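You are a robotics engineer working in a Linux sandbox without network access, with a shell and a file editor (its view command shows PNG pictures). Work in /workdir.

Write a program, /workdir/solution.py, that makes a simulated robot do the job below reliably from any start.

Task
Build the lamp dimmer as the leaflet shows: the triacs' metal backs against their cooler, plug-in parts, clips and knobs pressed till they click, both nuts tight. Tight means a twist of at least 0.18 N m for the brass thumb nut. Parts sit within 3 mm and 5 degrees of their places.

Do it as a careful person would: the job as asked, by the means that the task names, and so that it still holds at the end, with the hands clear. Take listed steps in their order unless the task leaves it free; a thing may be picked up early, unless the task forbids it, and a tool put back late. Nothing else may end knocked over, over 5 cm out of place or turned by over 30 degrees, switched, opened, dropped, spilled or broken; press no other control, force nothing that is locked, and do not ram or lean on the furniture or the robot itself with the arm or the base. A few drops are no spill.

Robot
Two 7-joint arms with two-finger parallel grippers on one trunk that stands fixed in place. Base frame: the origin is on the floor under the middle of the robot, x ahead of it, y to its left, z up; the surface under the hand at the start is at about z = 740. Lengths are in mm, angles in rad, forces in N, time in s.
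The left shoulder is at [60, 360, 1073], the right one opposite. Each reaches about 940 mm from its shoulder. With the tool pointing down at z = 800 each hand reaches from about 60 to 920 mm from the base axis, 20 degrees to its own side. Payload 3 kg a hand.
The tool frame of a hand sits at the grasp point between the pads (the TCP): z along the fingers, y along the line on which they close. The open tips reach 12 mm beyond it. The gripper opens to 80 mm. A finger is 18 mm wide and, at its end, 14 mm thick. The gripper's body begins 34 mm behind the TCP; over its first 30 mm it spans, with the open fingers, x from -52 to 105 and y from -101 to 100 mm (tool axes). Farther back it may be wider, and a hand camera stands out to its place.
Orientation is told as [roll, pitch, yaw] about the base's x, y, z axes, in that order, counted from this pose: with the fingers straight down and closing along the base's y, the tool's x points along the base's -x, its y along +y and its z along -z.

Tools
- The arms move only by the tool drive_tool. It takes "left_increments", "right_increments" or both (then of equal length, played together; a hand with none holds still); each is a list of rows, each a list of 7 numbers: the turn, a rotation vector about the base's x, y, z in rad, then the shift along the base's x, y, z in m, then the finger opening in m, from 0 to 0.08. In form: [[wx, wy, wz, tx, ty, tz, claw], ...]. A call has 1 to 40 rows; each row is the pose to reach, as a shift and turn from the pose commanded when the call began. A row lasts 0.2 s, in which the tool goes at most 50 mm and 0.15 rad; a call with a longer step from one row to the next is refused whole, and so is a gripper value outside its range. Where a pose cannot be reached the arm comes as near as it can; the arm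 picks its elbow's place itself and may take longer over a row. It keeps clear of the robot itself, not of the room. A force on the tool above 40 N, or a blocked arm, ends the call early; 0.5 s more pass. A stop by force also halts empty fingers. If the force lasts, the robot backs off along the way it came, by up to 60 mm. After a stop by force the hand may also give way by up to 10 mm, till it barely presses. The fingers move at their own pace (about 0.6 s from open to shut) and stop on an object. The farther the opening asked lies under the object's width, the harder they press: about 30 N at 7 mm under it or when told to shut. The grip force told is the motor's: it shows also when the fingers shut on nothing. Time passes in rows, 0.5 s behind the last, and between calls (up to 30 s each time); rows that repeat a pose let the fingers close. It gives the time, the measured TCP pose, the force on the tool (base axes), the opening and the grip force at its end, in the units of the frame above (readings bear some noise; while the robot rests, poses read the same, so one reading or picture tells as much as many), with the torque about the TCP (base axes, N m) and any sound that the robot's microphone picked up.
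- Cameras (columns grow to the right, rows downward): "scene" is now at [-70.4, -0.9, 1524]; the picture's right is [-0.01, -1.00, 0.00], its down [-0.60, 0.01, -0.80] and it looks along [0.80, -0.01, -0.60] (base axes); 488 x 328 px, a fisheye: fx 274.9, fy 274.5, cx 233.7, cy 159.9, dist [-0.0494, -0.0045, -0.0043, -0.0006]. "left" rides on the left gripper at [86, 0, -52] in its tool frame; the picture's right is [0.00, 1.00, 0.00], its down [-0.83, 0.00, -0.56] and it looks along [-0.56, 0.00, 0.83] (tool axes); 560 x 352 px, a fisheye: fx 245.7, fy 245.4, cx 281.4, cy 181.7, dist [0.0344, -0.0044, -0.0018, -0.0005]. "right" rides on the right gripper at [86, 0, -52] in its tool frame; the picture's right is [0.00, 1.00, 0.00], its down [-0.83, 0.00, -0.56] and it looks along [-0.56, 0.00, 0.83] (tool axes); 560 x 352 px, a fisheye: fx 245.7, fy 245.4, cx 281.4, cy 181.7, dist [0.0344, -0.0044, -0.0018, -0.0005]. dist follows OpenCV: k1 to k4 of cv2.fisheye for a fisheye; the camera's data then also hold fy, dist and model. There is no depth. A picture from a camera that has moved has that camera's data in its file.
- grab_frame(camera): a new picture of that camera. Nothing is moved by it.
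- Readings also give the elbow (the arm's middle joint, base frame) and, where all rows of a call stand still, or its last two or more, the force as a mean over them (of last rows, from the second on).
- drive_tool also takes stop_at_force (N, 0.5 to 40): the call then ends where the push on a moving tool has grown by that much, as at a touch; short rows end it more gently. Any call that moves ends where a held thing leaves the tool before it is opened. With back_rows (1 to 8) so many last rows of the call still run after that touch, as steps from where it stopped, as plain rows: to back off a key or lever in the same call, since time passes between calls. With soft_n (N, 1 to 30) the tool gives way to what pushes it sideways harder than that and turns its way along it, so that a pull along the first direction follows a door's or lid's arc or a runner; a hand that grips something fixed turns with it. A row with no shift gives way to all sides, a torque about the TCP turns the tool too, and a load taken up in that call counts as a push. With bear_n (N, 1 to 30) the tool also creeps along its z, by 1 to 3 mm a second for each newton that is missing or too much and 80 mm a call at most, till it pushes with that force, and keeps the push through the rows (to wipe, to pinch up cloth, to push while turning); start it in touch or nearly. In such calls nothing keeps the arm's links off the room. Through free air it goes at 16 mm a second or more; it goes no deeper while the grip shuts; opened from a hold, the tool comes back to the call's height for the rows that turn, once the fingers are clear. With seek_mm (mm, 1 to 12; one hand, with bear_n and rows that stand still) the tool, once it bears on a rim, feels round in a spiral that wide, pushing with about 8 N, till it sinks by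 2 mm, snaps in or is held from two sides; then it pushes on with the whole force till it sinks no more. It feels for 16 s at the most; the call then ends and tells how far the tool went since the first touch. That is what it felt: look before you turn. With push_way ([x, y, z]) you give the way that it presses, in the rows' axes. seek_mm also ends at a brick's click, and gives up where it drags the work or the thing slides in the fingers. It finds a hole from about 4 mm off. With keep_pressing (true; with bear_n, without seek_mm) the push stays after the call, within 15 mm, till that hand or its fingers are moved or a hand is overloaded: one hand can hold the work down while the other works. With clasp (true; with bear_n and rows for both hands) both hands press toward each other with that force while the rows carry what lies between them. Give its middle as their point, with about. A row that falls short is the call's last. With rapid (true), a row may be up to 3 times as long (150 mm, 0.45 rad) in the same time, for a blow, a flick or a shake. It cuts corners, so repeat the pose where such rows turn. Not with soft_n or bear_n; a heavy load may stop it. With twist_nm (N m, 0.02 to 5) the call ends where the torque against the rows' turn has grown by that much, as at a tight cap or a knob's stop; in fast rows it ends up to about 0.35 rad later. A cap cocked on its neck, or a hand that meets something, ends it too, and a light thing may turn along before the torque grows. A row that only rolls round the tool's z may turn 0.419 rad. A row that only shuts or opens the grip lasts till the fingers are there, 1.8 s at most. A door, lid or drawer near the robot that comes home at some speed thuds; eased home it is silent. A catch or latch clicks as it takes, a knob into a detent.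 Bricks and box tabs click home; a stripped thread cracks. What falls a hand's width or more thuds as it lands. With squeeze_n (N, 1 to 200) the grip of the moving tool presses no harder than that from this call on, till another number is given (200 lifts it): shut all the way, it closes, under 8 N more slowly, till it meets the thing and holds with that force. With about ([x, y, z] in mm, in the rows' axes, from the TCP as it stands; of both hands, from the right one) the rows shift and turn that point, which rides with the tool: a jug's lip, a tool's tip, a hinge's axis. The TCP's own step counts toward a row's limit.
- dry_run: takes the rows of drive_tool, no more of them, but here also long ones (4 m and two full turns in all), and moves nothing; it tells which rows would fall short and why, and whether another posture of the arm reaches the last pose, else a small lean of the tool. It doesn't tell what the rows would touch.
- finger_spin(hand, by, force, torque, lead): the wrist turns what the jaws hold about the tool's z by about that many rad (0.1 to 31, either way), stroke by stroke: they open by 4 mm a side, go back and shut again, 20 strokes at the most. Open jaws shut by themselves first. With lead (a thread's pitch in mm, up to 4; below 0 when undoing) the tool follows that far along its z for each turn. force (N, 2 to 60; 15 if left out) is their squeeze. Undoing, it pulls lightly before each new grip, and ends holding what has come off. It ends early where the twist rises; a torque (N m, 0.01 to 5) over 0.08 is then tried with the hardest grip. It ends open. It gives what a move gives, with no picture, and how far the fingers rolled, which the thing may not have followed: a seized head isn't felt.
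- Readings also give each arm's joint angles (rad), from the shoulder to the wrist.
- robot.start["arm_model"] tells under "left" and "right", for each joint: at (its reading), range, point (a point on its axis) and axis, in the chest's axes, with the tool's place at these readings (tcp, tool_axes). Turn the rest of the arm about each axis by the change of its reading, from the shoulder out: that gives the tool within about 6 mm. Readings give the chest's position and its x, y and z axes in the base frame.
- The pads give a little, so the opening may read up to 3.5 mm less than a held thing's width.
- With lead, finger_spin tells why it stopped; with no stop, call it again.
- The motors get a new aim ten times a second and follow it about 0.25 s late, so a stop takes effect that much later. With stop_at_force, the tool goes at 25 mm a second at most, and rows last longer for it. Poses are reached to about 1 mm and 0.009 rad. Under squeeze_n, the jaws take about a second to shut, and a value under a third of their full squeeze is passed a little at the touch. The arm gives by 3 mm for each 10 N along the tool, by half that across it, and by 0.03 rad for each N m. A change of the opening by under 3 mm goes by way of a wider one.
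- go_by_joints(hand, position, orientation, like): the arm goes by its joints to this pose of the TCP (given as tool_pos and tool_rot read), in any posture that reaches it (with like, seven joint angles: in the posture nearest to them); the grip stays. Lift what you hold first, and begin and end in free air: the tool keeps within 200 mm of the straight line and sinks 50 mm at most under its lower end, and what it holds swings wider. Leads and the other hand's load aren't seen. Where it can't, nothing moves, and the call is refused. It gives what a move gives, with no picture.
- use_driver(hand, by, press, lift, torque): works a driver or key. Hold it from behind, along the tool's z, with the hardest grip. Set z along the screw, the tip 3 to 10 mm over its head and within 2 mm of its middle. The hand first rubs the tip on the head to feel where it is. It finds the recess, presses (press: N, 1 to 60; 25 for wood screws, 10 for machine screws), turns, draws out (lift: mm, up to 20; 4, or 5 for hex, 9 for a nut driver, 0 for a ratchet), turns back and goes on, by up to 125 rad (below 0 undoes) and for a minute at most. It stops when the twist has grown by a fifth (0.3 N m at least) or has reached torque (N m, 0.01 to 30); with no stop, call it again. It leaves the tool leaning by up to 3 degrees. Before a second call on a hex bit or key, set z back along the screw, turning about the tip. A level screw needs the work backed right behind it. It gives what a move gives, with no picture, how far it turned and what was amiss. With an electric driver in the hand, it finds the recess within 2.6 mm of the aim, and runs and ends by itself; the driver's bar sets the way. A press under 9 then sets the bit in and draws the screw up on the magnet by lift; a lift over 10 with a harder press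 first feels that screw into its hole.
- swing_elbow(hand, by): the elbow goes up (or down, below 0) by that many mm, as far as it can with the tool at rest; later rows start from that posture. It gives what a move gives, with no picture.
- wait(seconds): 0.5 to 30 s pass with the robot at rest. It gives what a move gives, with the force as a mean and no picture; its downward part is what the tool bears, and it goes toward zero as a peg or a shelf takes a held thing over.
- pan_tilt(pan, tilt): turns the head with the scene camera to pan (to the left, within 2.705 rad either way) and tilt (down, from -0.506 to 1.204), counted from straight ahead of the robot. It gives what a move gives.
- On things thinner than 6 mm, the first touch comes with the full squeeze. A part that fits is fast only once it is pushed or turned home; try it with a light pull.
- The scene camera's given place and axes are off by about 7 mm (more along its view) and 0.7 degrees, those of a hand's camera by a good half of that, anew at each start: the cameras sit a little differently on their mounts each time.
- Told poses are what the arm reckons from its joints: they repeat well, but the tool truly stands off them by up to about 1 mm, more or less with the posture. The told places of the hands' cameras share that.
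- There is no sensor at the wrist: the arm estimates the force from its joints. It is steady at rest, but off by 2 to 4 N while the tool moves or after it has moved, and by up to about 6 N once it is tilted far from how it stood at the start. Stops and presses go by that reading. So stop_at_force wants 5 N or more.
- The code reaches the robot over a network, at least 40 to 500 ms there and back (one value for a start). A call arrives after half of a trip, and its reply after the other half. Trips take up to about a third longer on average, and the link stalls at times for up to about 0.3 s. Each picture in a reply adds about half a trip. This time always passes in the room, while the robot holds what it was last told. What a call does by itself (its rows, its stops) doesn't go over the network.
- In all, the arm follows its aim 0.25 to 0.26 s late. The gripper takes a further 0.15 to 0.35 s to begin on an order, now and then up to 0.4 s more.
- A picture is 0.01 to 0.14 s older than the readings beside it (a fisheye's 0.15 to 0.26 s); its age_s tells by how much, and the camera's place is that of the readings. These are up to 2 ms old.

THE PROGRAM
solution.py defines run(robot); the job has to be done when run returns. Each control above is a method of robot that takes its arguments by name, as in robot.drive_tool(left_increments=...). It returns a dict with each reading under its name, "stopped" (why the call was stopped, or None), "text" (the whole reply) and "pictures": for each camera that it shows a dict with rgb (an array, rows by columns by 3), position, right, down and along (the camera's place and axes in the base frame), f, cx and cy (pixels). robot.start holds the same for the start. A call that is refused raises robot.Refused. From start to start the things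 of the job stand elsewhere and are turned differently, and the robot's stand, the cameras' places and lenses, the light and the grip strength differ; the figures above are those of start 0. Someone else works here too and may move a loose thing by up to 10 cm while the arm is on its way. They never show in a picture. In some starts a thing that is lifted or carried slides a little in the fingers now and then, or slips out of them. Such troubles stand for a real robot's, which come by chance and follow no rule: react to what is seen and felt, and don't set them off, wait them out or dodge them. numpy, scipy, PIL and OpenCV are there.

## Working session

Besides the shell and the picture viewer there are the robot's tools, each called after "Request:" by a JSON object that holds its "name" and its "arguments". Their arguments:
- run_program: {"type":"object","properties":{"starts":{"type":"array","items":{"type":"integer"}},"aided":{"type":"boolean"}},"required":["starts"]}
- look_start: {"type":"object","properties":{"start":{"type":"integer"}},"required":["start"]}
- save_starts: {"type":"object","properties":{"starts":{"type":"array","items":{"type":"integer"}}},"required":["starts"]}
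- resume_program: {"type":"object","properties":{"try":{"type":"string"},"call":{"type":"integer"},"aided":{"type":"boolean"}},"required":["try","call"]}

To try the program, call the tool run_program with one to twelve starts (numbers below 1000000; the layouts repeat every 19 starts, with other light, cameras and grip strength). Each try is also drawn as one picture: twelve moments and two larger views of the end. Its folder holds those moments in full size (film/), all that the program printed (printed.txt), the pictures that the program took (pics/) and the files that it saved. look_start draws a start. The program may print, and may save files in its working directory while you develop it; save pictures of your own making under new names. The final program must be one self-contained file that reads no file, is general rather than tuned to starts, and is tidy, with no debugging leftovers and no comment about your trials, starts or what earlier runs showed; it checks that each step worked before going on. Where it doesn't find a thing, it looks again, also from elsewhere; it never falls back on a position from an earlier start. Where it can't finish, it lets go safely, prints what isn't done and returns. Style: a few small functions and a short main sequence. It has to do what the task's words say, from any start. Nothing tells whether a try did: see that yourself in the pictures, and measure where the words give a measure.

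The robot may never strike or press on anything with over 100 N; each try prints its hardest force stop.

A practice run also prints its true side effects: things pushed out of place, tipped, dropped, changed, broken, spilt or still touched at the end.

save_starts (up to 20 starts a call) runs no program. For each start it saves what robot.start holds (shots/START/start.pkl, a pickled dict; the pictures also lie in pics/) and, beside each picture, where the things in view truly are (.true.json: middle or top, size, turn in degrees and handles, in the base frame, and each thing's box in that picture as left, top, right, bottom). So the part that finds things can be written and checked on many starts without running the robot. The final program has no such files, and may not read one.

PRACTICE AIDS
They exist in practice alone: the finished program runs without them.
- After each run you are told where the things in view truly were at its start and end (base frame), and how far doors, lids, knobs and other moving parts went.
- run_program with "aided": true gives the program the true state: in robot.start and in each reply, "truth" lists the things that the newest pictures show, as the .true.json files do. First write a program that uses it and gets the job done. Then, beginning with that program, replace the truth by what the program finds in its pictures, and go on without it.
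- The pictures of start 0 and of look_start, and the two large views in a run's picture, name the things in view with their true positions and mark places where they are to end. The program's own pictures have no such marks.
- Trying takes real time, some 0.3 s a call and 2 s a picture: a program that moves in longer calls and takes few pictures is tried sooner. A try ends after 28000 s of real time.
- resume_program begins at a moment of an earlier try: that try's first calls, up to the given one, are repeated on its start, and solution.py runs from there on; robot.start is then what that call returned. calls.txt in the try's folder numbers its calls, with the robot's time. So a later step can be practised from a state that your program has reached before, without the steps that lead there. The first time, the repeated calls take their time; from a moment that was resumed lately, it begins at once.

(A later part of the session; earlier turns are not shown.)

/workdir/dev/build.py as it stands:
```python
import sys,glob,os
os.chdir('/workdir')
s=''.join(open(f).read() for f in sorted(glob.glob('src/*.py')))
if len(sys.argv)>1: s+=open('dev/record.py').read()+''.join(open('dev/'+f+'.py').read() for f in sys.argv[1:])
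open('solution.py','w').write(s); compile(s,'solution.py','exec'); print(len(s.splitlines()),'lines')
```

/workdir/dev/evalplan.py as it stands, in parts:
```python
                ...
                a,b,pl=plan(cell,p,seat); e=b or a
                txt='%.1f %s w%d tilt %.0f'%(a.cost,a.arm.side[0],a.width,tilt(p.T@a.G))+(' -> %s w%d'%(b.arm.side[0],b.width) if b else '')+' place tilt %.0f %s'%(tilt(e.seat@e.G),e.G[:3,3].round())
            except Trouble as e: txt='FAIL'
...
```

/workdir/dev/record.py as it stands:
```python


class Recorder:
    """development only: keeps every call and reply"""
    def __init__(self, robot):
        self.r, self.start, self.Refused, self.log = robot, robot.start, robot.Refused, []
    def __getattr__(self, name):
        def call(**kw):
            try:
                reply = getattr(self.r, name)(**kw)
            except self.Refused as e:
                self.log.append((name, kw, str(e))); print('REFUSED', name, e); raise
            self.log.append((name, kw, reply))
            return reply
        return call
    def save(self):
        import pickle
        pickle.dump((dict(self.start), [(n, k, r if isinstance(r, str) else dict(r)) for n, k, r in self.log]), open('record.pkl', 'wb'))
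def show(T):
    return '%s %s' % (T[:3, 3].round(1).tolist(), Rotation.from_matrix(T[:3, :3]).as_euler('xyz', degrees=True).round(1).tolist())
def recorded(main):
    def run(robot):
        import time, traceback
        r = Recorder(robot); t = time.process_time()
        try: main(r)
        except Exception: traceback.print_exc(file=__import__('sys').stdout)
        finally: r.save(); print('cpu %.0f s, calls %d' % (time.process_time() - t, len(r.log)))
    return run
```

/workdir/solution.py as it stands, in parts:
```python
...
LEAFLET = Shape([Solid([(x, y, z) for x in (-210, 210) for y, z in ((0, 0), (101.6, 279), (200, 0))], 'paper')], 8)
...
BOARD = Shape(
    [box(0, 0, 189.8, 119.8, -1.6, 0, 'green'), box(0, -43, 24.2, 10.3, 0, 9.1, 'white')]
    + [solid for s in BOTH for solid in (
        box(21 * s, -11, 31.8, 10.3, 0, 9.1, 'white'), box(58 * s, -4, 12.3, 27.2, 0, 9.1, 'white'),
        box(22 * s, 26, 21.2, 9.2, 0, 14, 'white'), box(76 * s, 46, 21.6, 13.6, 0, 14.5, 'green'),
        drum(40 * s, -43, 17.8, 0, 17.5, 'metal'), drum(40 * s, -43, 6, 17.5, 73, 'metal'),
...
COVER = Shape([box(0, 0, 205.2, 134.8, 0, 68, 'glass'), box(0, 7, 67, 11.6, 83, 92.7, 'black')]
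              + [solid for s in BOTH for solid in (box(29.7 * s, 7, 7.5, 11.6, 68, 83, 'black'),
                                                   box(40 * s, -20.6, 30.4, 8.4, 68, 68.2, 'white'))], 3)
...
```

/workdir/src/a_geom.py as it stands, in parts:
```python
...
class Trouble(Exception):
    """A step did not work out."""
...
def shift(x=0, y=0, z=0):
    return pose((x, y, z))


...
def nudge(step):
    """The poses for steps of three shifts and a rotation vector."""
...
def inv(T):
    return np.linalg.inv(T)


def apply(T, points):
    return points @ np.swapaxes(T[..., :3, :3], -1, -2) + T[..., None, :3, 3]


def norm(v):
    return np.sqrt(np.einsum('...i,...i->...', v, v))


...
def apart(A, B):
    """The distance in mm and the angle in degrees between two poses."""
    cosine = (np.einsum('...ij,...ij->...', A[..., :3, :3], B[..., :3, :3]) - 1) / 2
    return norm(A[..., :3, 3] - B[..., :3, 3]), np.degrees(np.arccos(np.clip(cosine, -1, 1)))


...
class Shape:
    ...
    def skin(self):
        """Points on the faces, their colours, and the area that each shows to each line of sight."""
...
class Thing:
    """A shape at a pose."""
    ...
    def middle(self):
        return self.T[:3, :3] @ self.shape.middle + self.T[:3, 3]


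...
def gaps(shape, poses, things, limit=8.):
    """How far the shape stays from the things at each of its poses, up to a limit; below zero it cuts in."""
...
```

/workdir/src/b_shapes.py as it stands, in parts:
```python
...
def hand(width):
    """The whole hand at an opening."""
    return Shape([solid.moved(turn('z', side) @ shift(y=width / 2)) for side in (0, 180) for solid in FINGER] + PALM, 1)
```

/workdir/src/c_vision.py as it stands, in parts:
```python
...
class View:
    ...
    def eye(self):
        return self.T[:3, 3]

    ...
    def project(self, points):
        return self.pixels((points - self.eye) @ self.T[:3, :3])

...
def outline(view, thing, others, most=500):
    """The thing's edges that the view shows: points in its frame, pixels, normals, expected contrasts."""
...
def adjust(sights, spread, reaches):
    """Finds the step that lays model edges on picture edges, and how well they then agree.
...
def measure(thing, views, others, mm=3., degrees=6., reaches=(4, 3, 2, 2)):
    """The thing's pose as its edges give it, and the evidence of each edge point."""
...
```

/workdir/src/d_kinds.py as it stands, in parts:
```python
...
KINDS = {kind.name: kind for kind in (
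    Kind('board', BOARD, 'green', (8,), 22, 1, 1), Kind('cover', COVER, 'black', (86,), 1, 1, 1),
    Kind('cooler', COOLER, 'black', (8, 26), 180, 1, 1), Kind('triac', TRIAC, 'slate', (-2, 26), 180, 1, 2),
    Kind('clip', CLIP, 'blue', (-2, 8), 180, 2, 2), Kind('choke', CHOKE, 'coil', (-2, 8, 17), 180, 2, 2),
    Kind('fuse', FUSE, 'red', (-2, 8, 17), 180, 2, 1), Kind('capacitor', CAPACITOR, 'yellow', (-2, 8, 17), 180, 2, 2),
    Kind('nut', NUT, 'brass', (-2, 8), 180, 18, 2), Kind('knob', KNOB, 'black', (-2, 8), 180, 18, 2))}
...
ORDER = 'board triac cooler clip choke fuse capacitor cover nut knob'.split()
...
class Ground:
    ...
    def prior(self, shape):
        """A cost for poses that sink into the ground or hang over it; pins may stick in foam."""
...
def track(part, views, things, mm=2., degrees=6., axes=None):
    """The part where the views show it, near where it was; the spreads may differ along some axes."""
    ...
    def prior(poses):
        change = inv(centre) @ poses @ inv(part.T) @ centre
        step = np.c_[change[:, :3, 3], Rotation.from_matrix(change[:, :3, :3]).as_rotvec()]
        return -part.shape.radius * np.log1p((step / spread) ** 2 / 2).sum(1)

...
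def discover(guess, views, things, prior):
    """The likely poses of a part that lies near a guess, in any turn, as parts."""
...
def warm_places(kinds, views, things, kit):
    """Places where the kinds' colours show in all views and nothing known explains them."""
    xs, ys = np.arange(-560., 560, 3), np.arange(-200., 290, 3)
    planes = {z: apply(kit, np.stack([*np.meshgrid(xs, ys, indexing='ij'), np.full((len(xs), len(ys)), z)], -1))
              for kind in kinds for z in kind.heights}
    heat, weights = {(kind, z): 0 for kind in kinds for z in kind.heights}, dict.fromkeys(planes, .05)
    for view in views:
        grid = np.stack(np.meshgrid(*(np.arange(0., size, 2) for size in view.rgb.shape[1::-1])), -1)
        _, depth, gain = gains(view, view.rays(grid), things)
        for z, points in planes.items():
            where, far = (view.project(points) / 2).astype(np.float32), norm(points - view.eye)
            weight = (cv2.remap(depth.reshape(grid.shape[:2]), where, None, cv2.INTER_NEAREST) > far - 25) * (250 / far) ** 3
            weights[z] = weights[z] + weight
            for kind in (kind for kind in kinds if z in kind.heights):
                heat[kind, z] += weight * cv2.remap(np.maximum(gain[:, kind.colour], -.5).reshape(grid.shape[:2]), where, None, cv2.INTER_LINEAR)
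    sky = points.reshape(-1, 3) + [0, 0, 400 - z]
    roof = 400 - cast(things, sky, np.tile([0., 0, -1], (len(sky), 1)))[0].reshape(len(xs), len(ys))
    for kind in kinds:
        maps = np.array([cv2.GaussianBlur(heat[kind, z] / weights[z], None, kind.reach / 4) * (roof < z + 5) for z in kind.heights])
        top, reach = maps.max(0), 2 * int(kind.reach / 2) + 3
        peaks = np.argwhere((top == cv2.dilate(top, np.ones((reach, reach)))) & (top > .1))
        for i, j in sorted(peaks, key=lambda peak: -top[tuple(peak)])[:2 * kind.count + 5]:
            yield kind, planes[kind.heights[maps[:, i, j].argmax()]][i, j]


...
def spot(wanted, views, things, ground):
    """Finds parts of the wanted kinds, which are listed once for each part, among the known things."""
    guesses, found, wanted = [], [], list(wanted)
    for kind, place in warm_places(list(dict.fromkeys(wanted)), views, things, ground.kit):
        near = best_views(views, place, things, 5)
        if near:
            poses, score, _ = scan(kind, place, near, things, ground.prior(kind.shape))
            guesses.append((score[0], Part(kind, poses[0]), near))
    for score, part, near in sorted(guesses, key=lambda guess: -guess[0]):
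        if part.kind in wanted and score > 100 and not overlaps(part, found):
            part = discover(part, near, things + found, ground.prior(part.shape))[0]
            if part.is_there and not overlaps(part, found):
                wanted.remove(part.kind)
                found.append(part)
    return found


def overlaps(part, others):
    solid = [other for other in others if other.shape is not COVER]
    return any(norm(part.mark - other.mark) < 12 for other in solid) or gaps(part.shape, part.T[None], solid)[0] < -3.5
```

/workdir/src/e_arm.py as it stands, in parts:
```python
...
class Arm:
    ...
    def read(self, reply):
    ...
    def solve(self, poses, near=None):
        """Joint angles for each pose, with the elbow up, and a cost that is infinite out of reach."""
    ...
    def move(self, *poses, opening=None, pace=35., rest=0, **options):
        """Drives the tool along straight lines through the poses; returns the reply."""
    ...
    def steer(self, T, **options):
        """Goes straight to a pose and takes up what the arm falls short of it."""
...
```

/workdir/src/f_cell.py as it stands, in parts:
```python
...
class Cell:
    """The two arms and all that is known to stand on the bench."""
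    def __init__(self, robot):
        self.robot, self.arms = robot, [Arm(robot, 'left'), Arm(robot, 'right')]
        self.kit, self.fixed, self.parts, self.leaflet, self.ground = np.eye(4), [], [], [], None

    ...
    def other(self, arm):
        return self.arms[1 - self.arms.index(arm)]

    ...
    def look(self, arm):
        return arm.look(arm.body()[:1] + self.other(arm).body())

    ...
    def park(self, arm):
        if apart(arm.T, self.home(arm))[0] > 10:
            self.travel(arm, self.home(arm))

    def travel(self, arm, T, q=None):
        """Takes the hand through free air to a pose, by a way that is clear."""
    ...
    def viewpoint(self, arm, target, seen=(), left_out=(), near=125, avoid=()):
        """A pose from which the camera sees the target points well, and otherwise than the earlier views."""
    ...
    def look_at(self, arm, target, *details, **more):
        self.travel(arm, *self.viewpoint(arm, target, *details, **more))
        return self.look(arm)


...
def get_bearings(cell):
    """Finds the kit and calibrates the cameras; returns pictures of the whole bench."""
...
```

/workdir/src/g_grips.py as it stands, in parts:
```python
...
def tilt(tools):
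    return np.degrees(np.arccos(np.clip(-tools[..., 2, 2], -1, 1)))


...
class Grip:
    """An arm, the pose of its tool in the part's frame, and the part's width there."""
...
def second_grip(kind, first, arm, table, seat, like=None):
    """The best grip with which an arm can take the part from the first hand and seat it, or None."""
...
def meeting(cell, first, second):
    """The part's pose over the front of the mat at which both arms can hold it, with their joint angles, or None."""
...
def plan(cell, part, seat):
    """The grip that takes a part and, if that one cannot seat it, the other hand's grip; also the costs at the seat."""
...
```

```bash
cd /workdir; export OMP_NUM_THREADS=1 OPENBLAS_NUM_THREADS=1
python3 - <<'E'
p='src/d_kinds.py'; s=open(p).read()
s=s.replace("if part.is_there and not overlaps(part, found):","if part.is_there and not overlaps(part, found + things):")
s=s.replace("and score > 100 and not overlaps(part, found):","and score > 100 and not overlaps(part, found):")
s=s[:s.index("def overlaps")]+'''def overlaps(part, others):
    others = [other for other in others if other.shape is LEAFLET or isinstance(other, Part) and other.shape is not COVER]
    return any(norm(part.middle - other.middle) < 10 for other in others) or gaps(part.shape, part.T[None], others)[0] < -3
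'''
s=s.replace("(roof < z + 5) for z","(roof < z + 5) for z").replace("[:2 * kind.count + 5]","[:2 * kind.count + 8]")
s=s.replace("reshape(len(xs), len(ys))\n","reshape(len(xs), len(ys))\n")
open(p,'w').write(s)
p='src/f_cell.py'; s=open(p).read()
s=s.replace("self.ground = np.eye(4), [], [], [], None","self.ground, self.board = np.eye(4), [], [], [], None, None")
open(p,'w').write(s)
E
cat > src/h_steps.py <<'E'


# ---------------------------------------------------------------- finding and taking a part

def survey(cell, views):
    """Adds the parts that are still missing, the large ones first."""
    for large in True, False:
        wanted = [kind for kind in KINDS.values() if (kind.shape.radius > 40) == large
                  for _ in range(kind.count - sum(part.kind is kind for part in cell.parts))]
        if wanted:
            cell.parts += spot(wanted, views, cell.things(), cell.ground)


def sight_points(part):
    return apply(part.T, part.shape.skin[0][::25])


def adopt(part, seen):
    if not seen.is_there:
        raise Trouble(f'the {part.kind.name} is not where it was')
    part.T = seen.T


def study(cell, part):
    """Looks at a part from several sides till its pose is certain; returns the views."""
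    arm = cell.arms[int(apply(inv(cell.kit), part.middle[None])[0, 0] > 0)]
    cell.park(cell.other(arm))
    views, target, left_out = [], sight_points(part), [part]
    while len(views) < 5:
        views.append(cell.look_at(arm, target, views, left_out, 110 + part.shape.radius / 2))
        if len(views) > 1:
            best, *rivals = discover(part, views, cell.things(part), cell.ground.prior(part.shape))
            if best.is_there and not any(rival.score > best.score - 120 for rival in rivals):
                break
    adopt(part, best)
    return views


def grasp(cell, part, grip, views=()):
    """From a pose behind the grip, closes in on the part under the camera's eye and takes hold."""
    arm = grip.arm
    for back in 25, 0:
        views = [*views, cell.look(arm)]
        adopt(part, track(part, views[-1:], cell.things(part)))
        part.T = measure(part, views, cell.things(part), 1, 2, (2, 2))[0]
        if arm.move(part.T @ grip.G @ shift(z=-back), stop_at_force=12, rest=1)['stopped']:
            raise Trouble(f'the hand met something on its way to the {part.kind.name}')
    arm.steer(part.T @ grip.G)
    arm.move(opening=0, squeeze_n=30)
    if not -4.5 < arm.width - grip.width < 2.5:
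        raise Trouble(f'the fingers did not close on the {part.kind.name} as planned')
    arm.held, arm.grip = part, inv(grip.G)


def pick(cell, part, grip, views):
    arm = grip.arm
    cell.park(cell.other(arm))
    arm.move(opening=grip.width + 8)
    cell.travel(arm, part.T @ grip.G @ shift(z=-60))
    grasp(cell, part, grip, [view for view in views if view.arm is arm])
    carry(arm, shift(z=25) @ arm.T, shift(z=70) @ arm.T, pace=15)


def carry(arm, *poses, **options):
    if arm.move(*poses, **options)['stopped']:
        raise Trouble(f'the {arm.held.kind.name} was not carried on: {arm.reply["stopped"]}')


def in_hand(cell, arm, views):
    """Measures how the part sits in the fingers."""
    seen = track(arm.held, views, cell.things(arm.held), (2, .7, 2), (3, 7, 3), arm.T)
    adopt(arm.held, seen)
    arm.grip = inv(arm.T) @ seen.T


def release(arm, width, back=60):
    """Lets go and draws the hand back."""
    arm.held = None
    arm.move(opening=width)
    arm.move(arm.aim @ shift(z=-20), arm.aim @ shift(z=-back), pace=20)


def hand_over(cell, part, first, second, table, seat):
    """Passes the part to the other hand; returns that hand's grip."""
    giver, taker = first.arm, second.arm
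    T, q_first, q_second = meeting(cell, first, second)
    taker.move(opening=second.width + 8)
    cell.travel(giver, T @ first.G, q_first)
    waiting = T @ second.G @ shift(z=-65)
    cell.travel(taker, waiting, taker.solve(waiting[None], q_second)[0][0])
    in_hand(cell, giver, [cell.look(giver), cell.look(taker)])
    second = second_grip(part.kind, Grip(giver, inv(giver.grip), first.width), taker, table, seat, second.G)
    if not second:
        raise Trouble(f'the {part.kind.name} cannot be handed over as it sits')
    taker.move(part.T @ second.G @ shift(z=-50), opening=second.width + 8, rest=1)
    grasp(cell, part, second)
    release(giver, first.width + 8, 70)
    cell.park(giver)
    return second


# ---------------------------------------------------------------- seating a part

def register(cell, view, part):
    """Corrects a view's camera pose on the board, or on the kit while the board is not in."""
    mark, things = cell.board or cell.fixed[0], cell.things()
    others = [thing for thing in things if thing is not mark] + view.hands
    step, _ = adjust(lambda step: [(view, view.T @ nudge(step), mark, others)], [1] * 3 + [.005] * 3, (5, 3, 2, 2))
    view.T = view.T @ nudge(step)
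    return view


def line_up(cell, arm, goal):
    """Brings the held part exactly to a pose, watched by both cameras."""
    for _ in range(3):
        in_hand(cell, arm, [register(cell, cell.look(each), arm.held) for each in cell.arms])
        mm, degrees = apart(arm.held.T, goal)
        arm.steer(goal @ inv(arm.grip))
        if mm < 1 and degrees < 2:
            break


def bring(cell, part, grip):
    """Carries the part to just over its seat, with the other hand's camera beside it."""
    arm, kind, watcher = grip.arm, part.kind, cell.other(grip.arm)
    cell.travel(arm, shift(z=kind.high) @ grip.seat @ inv(arm.grip))
    way = [Thing(hand(int(grip.width)), shift(z=up) @ grip.seat @ inv(arm.grip)) for up in (0, kind.high / 2)]
    hover = shift(z=kind.entry + 5) @ grip.seat
    if kind.shape.radius < 40:
        in_hand(cell, arm, [cell.look(arm)])
        carry(arm, shift(z=5) @ hover @ inv(arm.grip), stop_at_force=10)
    watcher.move(opening=80)
    cell.travel(watcher, *cell.viewpoint(watcher, sight_points(part), [cell.look(arm)], [part], 110 + part.shape.radius / 2, way))
    if kind.shape.radius > 40:
        line_up(cell, arm, shift(z=kind.high) @ grip.seat)
        carry(arm, hover @ inv(arm.grip), stop_at_force=10)
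    line_up(cell, arm, hover)
E
cat > dev/hooks.py <<'E'


def _hook():
    g = globals(); count = [0]
    def overlay(view, things, others, s=4, size=300):
        p = things[0]; c = view.project(p.middle); r = float(min(170, p.shape.radius * 1.7 * 245 / norm(view.eye - p.middle)))
        k = size / 2 / r; M = np.array([[k, 0, size / 2 - k * c[0]], [0, k, size / 2 - k * c[1]]])
        im = (255 * np.clip(cv2.warpAffine(view.rgb, M, (size, size), flags=cv2.INTER_CUBIC) * .7, 0, 1) ** .7).astype(np.uint8)
        for t, col in zip(things, [(255, 0, 255), (0, 255, 255), (255, 255, 0)]):
            for q in outline(view, t, [o for o in list(things) + list(others) if o is not t] + view.hands, 700)[1]:
                cv2.circle(im, tuple(np.round((M @ np.r_[q, 1]) * 16).astype(int)), 9, col, -1, cv2.LINE_AA, 4)
        return im
    def snap(name, part, views, things):
        from PIL import Image
        import os; os.makedirs('ov', exist_ok=True); count[0] += 1
        extra = [t for t in things if t.shape is BOARD and norm(t.middle - part.middle) < 130]
        ims = [overlay(v, [part] + extra, things) for v in views[-3:]]
        txt = '%d %s %s %.1f/%.2f' % (count[0], name, part.kind.name, part.colour_fit, part.edge_fit)
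        cv2.putText(ims[0], txt, (3, 14), 0, .5, (255, 255, 0))
        Image.fromarray(np.hstack(ims)).save('ov/%03d_%s_%s.png' % (count[0], name, part.kind.name)); return txt
    track0, discover0, plan0 = track, discover, plan
    def track1(part, views, things, *a, **k):
        r = track0(part, views, things, *a, **k)
        say('   %s moved %.1f mm %.1f deg' % (snap('track', r, views, things), norm(r.middle - part.middle), apart(r.T, part.T)[1])); return r
    def discover1(guess, views, things, prior):
        r = discover0(guess, views, things, prior)
        if __import__('sys')._getframe(1).f_code.co_name != 'spot': say('   %s %s' % (snap('study', r[0], views, things), [round(p.score) for p in r]))
        return r
    def plan1(cell, part, seat):
        a, b, p = plan0(cell, part, seat); e = b or a
        say('  plan %.1f %s w%d tilt %.0f' % (a.cost, a.arm.side, a.width, tilt(part.T @ a.G)) + (' -> %s w%d' % (b.arm.side, b.width) if b else '') + ' place tilt %.0f %s' % (tilt(e.seat @ e.G), e.G[:3, 3].round()))
        return a, b, p
    g.update(track=track1, discover=discover1, plan=plan1, snap=snap)
_log = open('log.txt', 'w')
def say(*a):
    print('[%d]' % len(_calls), *a, file=_log, flush=True)
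_hook()
E
sed -i 's/^class Recorder:/_calls = []\nclass Recorder:/; s/robot.Refused, \[\]$/robot.Refused, _calls/' dev/record.py
cat > dev/exp1.py <<'E'
def tell(tag, arm, goal):
    r = arm.reply; d = inv(goal) @ arm.T @ arm.grip
    say('   ', tag, show(d), 'F', np.round(arm.force, 1), 'w', arm.width, 'g', r[arm.side + '_grip_force'], '|', r['stopped'], '|', [l for l in r['text'].splitlines() if 'ound' in l or 'click' in l or not ':' in l])
def exp(robot):
    import traceback
    cell = Cell(robot)
    survey(cell, get_bearings(cell))
    say([p.kind.name for p in cell.parts])
    for name in ORDER:
        kind = KINDS[name]
        for place in kind.seats:
            seat = (cell.board.T if cell.board else cell.kit @ shift(z=21.6)) @ shift(*place)
            say(name, place)
            loose = [p for p in cell.parts if p.kind is kind and p.seat is None]
            if not loose: continue
            part = loose[0]; part.seat = place
            try:
                views = study(cell, part)
                first, second, places = plan(cell, part, seat)
                pick(cell, part, first, views)
                say('  width', first.arm.width, np.round(first.arm.force, 1))
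                grip = hand_over(cell, part, first, second, places[second.arm], seat) if second else first
                arm = grip.arm
                bring(cell, part, grip); tell('hover', arm, grip.seat)
                for force in (6, 12, 20, 30) if name not in ('board', 'cover', 'nut') else (6, 8):
                    arm.move(shift(z=-4) @ grip.seat @ inv(arm.grip), stop_at_force=force, pace=3, rest=2); tell('push %d' % force, arm, grip.seat)
                    if 'click' in arm.reply['text'] or not arm.reply['stopped']: break
                arm.read(robot.wait(seconds=.5)); tell('wait', arm, grip.seat)
                if name == 'nut':
                    for k in range(3):
                        arm.read(robot.finger_spin(hand=arm.side, by=25, force=25, torque=.25, lead=1.)); arm.aim = arm.T; say(arm.reply['text'][:900]); tell('spin', arm, grip.seat)
                        if 'twist' in arm.reply['text']: break
                release(arm, grip.width + 5)
                seen = track(part, [register(cell, cell.look(a), part) for a in cell.arms], cell.things(part))
                say('  rests', show(inv(grip.seat) @ seen.T)); part.T = seen.T
                if name == 'board': cell.board = part
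            except Trouble as e:
                say('TROUBLE', e); print(name, e)
                if any(a.held for a in cell.arms): return
                for a in cell.arms: a.move(shift(z=40) @ a.T, opening=a.width + 6)
    for a in cell.arms: cell.park(a)
run = recorded(exp)
E
python3 dev/build.py hooks exp1
```

```text
1530 lines
```

Request:
{"name": "run_program", "arguments": {"starts": [3], "aided": true}}

```text
start 3: the program ran to its end; ended at 420 s after 273 calls; force stops 0; side effects: dim clip1 is still touched; picture: runs/011_start3/film.png
truly, at the start (base frame, mm): dimmer board middle [653.0, -254.0, 795.0], turned 36.0 degrees; triac cooler middle [501.0, -240.0, 771.0], turned -90.0 degrees; dimmer cover middle [644.0, 398.0, 794.0], turned 119.0 degrees; power triac middle [440.0, -95.0, 766.0], turned -90.0 degrees; power triac middle [440.0, -140.0, 766.0], turned -90.0 degrees; spring clip middle [518.0, -70.0, 761.0], turned 111.0 degrees; spring clip middle [520.0, -142.0, 761.0], turned -81.0 degrees; ring choke middle [459.0, 150.0, 755.0], turned -4.0 degrees; ring choke middle [405.0, 43.0, 754.0], turned -5.0 degrees; mains capacitor middle [431.0, 363.0, 757.0], turned 172.0 degrees; mains capacitor middle [371.0, 109.0, 745.0], turned 179.0 degrees; plug-in fuse middle [422.0, 156.0, 753.0], turned 170.0 degrees; brass thumb nut middle [393.0, -263.0, 749.0], turned -42.0 degrees; brass thumb nut middle [463.0, -325.0, 749.0], turned 158.0 degrees; dimmer knob middle [612.0, 217.0, 756.0], turned -150.0 degrees; dimmer knob middle [503.0, 285.0, 756.0], turned -90.0 degrees
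truly, at the end (base frame, mm): dimmer board middle [555.0, 66.0, 805.0], turned -90.0 degrees; triac cooler middle [597.0, 66.0, 784.0], turned -89.0 degrees; dimmer cover middle [644.0, 398.0, 794.0], turned 119.0 degrees; power triac middle [581.0, 44.0, 789.0], turned -89.0 degrees; power triac middle [581.0, 88.0, 789.0], turned -91.0 degrees; spring clip middle [583.0, 44.0, 862.0], turned 90.0 degrees; spring clip middle [583.0, 88.0, 805.0], turned -90.0 degrees; ring choke middle [459.0, 150.0, 755.0], turned -4.0 degrees; ring choke middle [405.0, 43.0, 754.0], turned -6.0 degrees; mains capacitor middle [431.0, 364.0, 757.0], turned 172.0 degrees; mains capacitor middle [371.0, 109.0, 745.0], turned 179.0 degrees; plug-in fuse middle [422.0, 156.0, 753.0], turned 170.0 degrees; brass thumb nut middle [393.0, -263.0, 749.0], turned -42.0 degrees; brass thumb nut middle [463.0, -325.0, 749.0], turned 158.0 degrees; dimmer knob middle [612.0, 217.0, 756.0], turned -150.0 degrees; dimmer knob middle [503.0, 285.0, 756.0], turned -90.0 degrees
clip the clip is not where it was
cpu 41 s, calls 273
```

```bash
cd /workdir && wc -l src/*.py dev/*.py && cat runs/011_start3/log.txt
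```

```text
   247 src/a_geom.py
   100 src/b_shapes.py
   127 src/c_vision.py
   178 src/d_kinds.py
   112 src/d_search.py
   141 src/e_arm.py
   220 src/f_cell.py
   160 src/g_grips.py
   137 src/h_steps.py
    43 dev/ba.py
     5 dev/build.py
    26 dev/collect.py
    24 dev/evalclose.py
    22 dev/evalplan.py
    16 dev/evalspot.py
    42 dev/exp1.py
    37 dev/hooks.py
    38 dev/kin0.py
    17 dev/label.py
    60 dev/lib.py
    29 dev/record.py
    24 dev/rob0.py
    38 dev/train.py
    49 dev/util.py
     9 dev/v5.py
  1901 total
[32] ['board', 'cooler', 'cover', 'choke', 'capacitor', 'choke', 'nut', 'nut', 'capacitor', 'fuse', 'knob', 'knob', 'clip', 'clip', 'triac', 'triac']
[32] board (0, 0, 0)
[36]    1 study board 2.3/0.64 [30849]
[36]   plan 4.6 right w10 tilt 10 place tilt 10 [  2. -11.  15.]
[39]    2 track board 2.5/0.64 moved 0.6 mm 0.1 deg
[41]    3 track board 1.8/0.64 moved 0.3 mm 0.1 deg
[47]   width 9.9 [ 1.4  0.5 -1.6]
[54]    4 track board 1.7/0.68 moved 1.3 mm 0.3 deg
[60]    5 track board 1.6/0.70 moved 0.1 mm 0.2 deg
[63]     hover [0.2, 0.2, 72.9] [0.3, 0.1, -0.1] F [2.7 0.4 0.6] w 9.9 g 29.9 | None | []
[64]     push 6 [-0.6, 0.0, 0.7] [0.2, 0.1, -0.1] F [1.9 0.1 1.4] w 9.9 g 30.4 | stopped in row 26 (right hand): the force on the tool changed by as much as was asked; the commanded pose now lies on the row's line, as far along as the tool got | []
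[65]     push 8 [-0.5, 0.1, 0.6] [0.1, 0.2, -0.1] F [ 2.2 -1.2  1. ] w 9.9 g 30.9 | stopped in row 3 (right hand): the force on the tool changed by as much as was asked; the commanded pose now lies on the row's line, as far along as the tool got | []
[66]     wait [-0.5, -0.0, 0.6] [0.1, 0.2, -0.2] F [ 0.9 -0.4 -0.6] w 9.9 g 30.4 | None | []
[70]    6 track board 2.5/0.68 moved 0.2 mm 0.2 deg
[70]   rests [-0.6, -0.1, 0.4] [-0.1, 0.1, -0.1]
[70] triac (-22, 26, 14)
[76]    7 study triac 2.3/0.65 [551]
[76]   plan 2.7 right w5 tilt 10 place tilt 10 [ 1.  0. 18.]
[80]    8 track triac 2.0/0.67 moved 2.1 mm 1.8 deg
[82]    9 track triac 3.0/0.59 moved 1.3 mm 9.6 deg
[88]   width 4.1 [ 0.8  0.9 -0.5]
[91]    10 track triac 3.9/0.71 moved 1.0 mm 3.2 deg
[97]    11 track triac 1.8/0.61 moved 2.0 mm 8.8 deg
[102]    12 track triac 2.2/0.53 moved 1.3 mm 3.6 deg
[107]    13 track triac 2.0/0.51 moved 0.5 mm 1.4 deg
[110]     hover [0.0, -0.6, 17.8] [-0.3, 0.0, 0.1] F [ 0.8  0.3 -0.1] w 4.1 g 33.8 | None | []
[111]     push 6 [0.1, -0.2, 5.8] [-0.4, 0.0, 0.1] F [-0.2 -0.8  0. ] w 4.1 g 33.5 | stopped in row 7 (right hand): the force on the tool changed by as much as was asked; the commanded pose now lies on the row's line, as far along as the tool got | []
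[112]     push 12 [0.1, 0.0, 5.7] [-0.3, 0.1, 0.2] F [ 2.1 -2.1 -0.5] w 4.1 g 33.5 | stopped in row 4 (right hand): the force on the tool changed by as much as was asked; the commanded pose now lies on the row's line, as far along as the tool got | []
[113]     push 20 [0.1, 0.1, 5.0] [-0.5, 0.4, -0.0] F [-2.7 -5.2 17.5] w 4.1 g 33.7 | None | []
[114]     wait [0.0, 0.2, 5.0] [-0.6, 0.4, -0.0] F [-2.3 -5.3 17.1] w 4.1 g 33.8 | None | []
[118]    14 track triac 2.7/0.76 moved 0.4 mm 1.6 deg
[118]   rests [0.2, -0.1, 5.2] [-0.4, 1.7, -1.0]
[118] triac (22, 26, 14)
[124]    15 study triac 2.9/0.73 [613, 486]
[124]   plan 2.7 right w5 tilt 10 place tilt 10 [-1.  0. 18.]
[127]    16 track triac 3.3/0.72 moved 1.0 mm 1.0 deg
[129]    17 track triac 3.8/0.80 moved 2.5 mm 2.0 deg
[135]   width 4.2 [ 2.4  1.  -2. ]
[138]    18 track triac 2.1/0.62 moved 2.2 mm 9.4 deg
[144]    19 track triac 1.0/0.50 moved 1.4 mm 5.3 deg
[147]    20 track triac 1.2/0.54 moved 0.5 mm 7.1 deg
[152]    21 track triac 1.7/0.48 moved 1.2 mm 4.1 deg
[155]     hover [-0.3, -0.0, 17.1] [0.1, 0.2, 0.1] F [ 0.9 -1.9  2.8] w 4.2 g 30.0 | None | []
[156]     push 6 [0.3, 0.1, 7.1] [-0.1, 0.2, 0.1] F [ 1.  -1.9 -0.1] w 4.2 g 30.1 | stopped in row 5 (right hand): the force on the tool changed by as much as was asked; the commanded pose now lies on the row's line, as far along as the tool got | []
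[157]     push 12 [-0.1, 0.6, -0.3] [0.1, -0.6, 0.0] F [ 0.1 -4.5  7.8] w 4.2 g 29.9 | None | []
[158]     wait [-0.1, 0.6, -0.5] [0.1, -0.4, 0.0] F [ 0.7 -4.2  7.2] w 4.2 g 29.5 | None | []
[162]    22 track triac 2.8/0.70 moved 1.6 mm 5.5 deg
[162]   rests [-0.1, -0.3, 0.8] [-0.2, 4.4, 2.7]
[162] cooler (0, 41.3, 0)
[168]    23 study cooler 3.0/0.57 [6074, 3749, 3748]
[168]   plan 2.5 right w24 tilt 0 place tilt 0 [-0.  0. 27.]
[171]    24 track cooler 3.0/0.64 moved 0.6 mm 1.1 deg
[173]    25 track cooler 3.1/0.68 moved 0.4 mm 0.6 deg
[179]   width 24.1 [2.  1.3 0.9]
[185]    26 track cooler 2.5/0.40 moved 1.7 mm 2.0 deg
[190]    27 track cooler 2.6/0.47 moved 0.4 mm 0.9 deg
[196]    28 track cooler 2.6/0.39 moved 0.8 mm 0.9 deg
[199]     hover [0.1, -0.0, 25.3] [0.1, -0.0, -0.0] F [ 1.8 -1.2 -1.3] w 24.1 g 29.5 | None | []
[200]     push 6 [-0.5, 0.5, 1.1] [0.1, 0.1, -0.0] F [0.4 0.4 0.8] w 24.1 g 28.9 | stopped in row 10 (right hand): the force on the tool changed by as much as was asked; the commanded pose now lies on the row's line, as far along as the tool got | []
[201]     push 12 [-0.7, 0.6, 0.6] [0.2, 0.5, -0.0] F [ 0.8 -2.5  7.1] w 24.1 g 29.7 | None | []
[202]     wait [-0.5, 0.6, 0.5] [0.2, 0.5, -0.0] F [ 0.6 -2.7  7.5] w 24.1 g 29.5 | None | []
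[206]    29 track cooler 2.3/0.57 moved 0.5 mm 0.7 deg
[206]   rests [-0.5, 0.1, 0.5] [0.3, -0.2, -0.3]
[206] clip (-22, 27.7, 21.2)
[213]    30 study clip 3.0/0.55 [1022]
[213]   plan 7.1 right w5 tilt 10 place tilt 10 [ 2. -0. 33.]
[216]    31 track clip 2.2/0.50 moved 0.7 mm 1.3 deg
[218]    32 track clip 3.4/0.61 moved 1.0 mm 1.9 deg
[224]   width 4.9 [-0.9 -0.2  0.3]
[227]    33 track clip 3.7/0.68 moved 1.0 mm 2.0 deg
[233]    34 track clip 2.2/0.49 moved 1.0 mm 2.6 deg
[238]    35 track clip 1.9/0.44 moved 0.4 mm 2.0 deg
[243]    36 track clip 1.9/0.42 moved 0.4 mm 2.0 deg
[246]     hover [0.3, -0.3, 19.1] [-0.1, 0.0, -0.2] F [ 0.7 -0.5 -0.1] w 4.9 g 30.7 | None | []
[247]     push 6 [-0.6, -0.1, 3.9] [-0.1, 0.0, -0.2] F [ 2.7 -0.4  0.4] w 4.9 g 29.7 | stopped in row 8 (right hand): the force on the tool changed by as much as was asked; the commanded pose now lies on the row's line, as far along as the tool got | []
[248]     push 12 [-0.0, 0.4, 1.6] [0.0, 0.2, 0.2] F [ 1.5 -0.9  8.7] w 4.9 g 30.5 | None | []
[249]     wait [-0.1, 0.4, 1.5] [0.0, 0.2, 0.2] F [ 1.3 -0.2  9. ] w 4.9 g 30.6 | None | []
[253]    37 track clip 2.1/0.51 moved 0.9 mm 2.5 deg
[253]   rests [1.0, 0.9, 1.8] [2.1, -1.2, -0.3]
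[253] clip (22, 27.7, 21.2)
[259]    38 study clip 2.6/0.54 [852]
[259]   plan 4.8 right w5 tilt 1 place tilt 0 [-0.  0. 30.]
[262]    39 track clip 2.3/0.44 moved 2.8 mm 3.6 deg
[264]    40 track clip 3.1/0.41 moved 0.8 mm 1.2 deg
[270]   width 5.1 [ 0.8 -0.1  0.9]
[273]    41 track clip 2.4/0.34 moved 0.5 mm 1.3 deg
[273] TROUBLE the clip is not where it was
```

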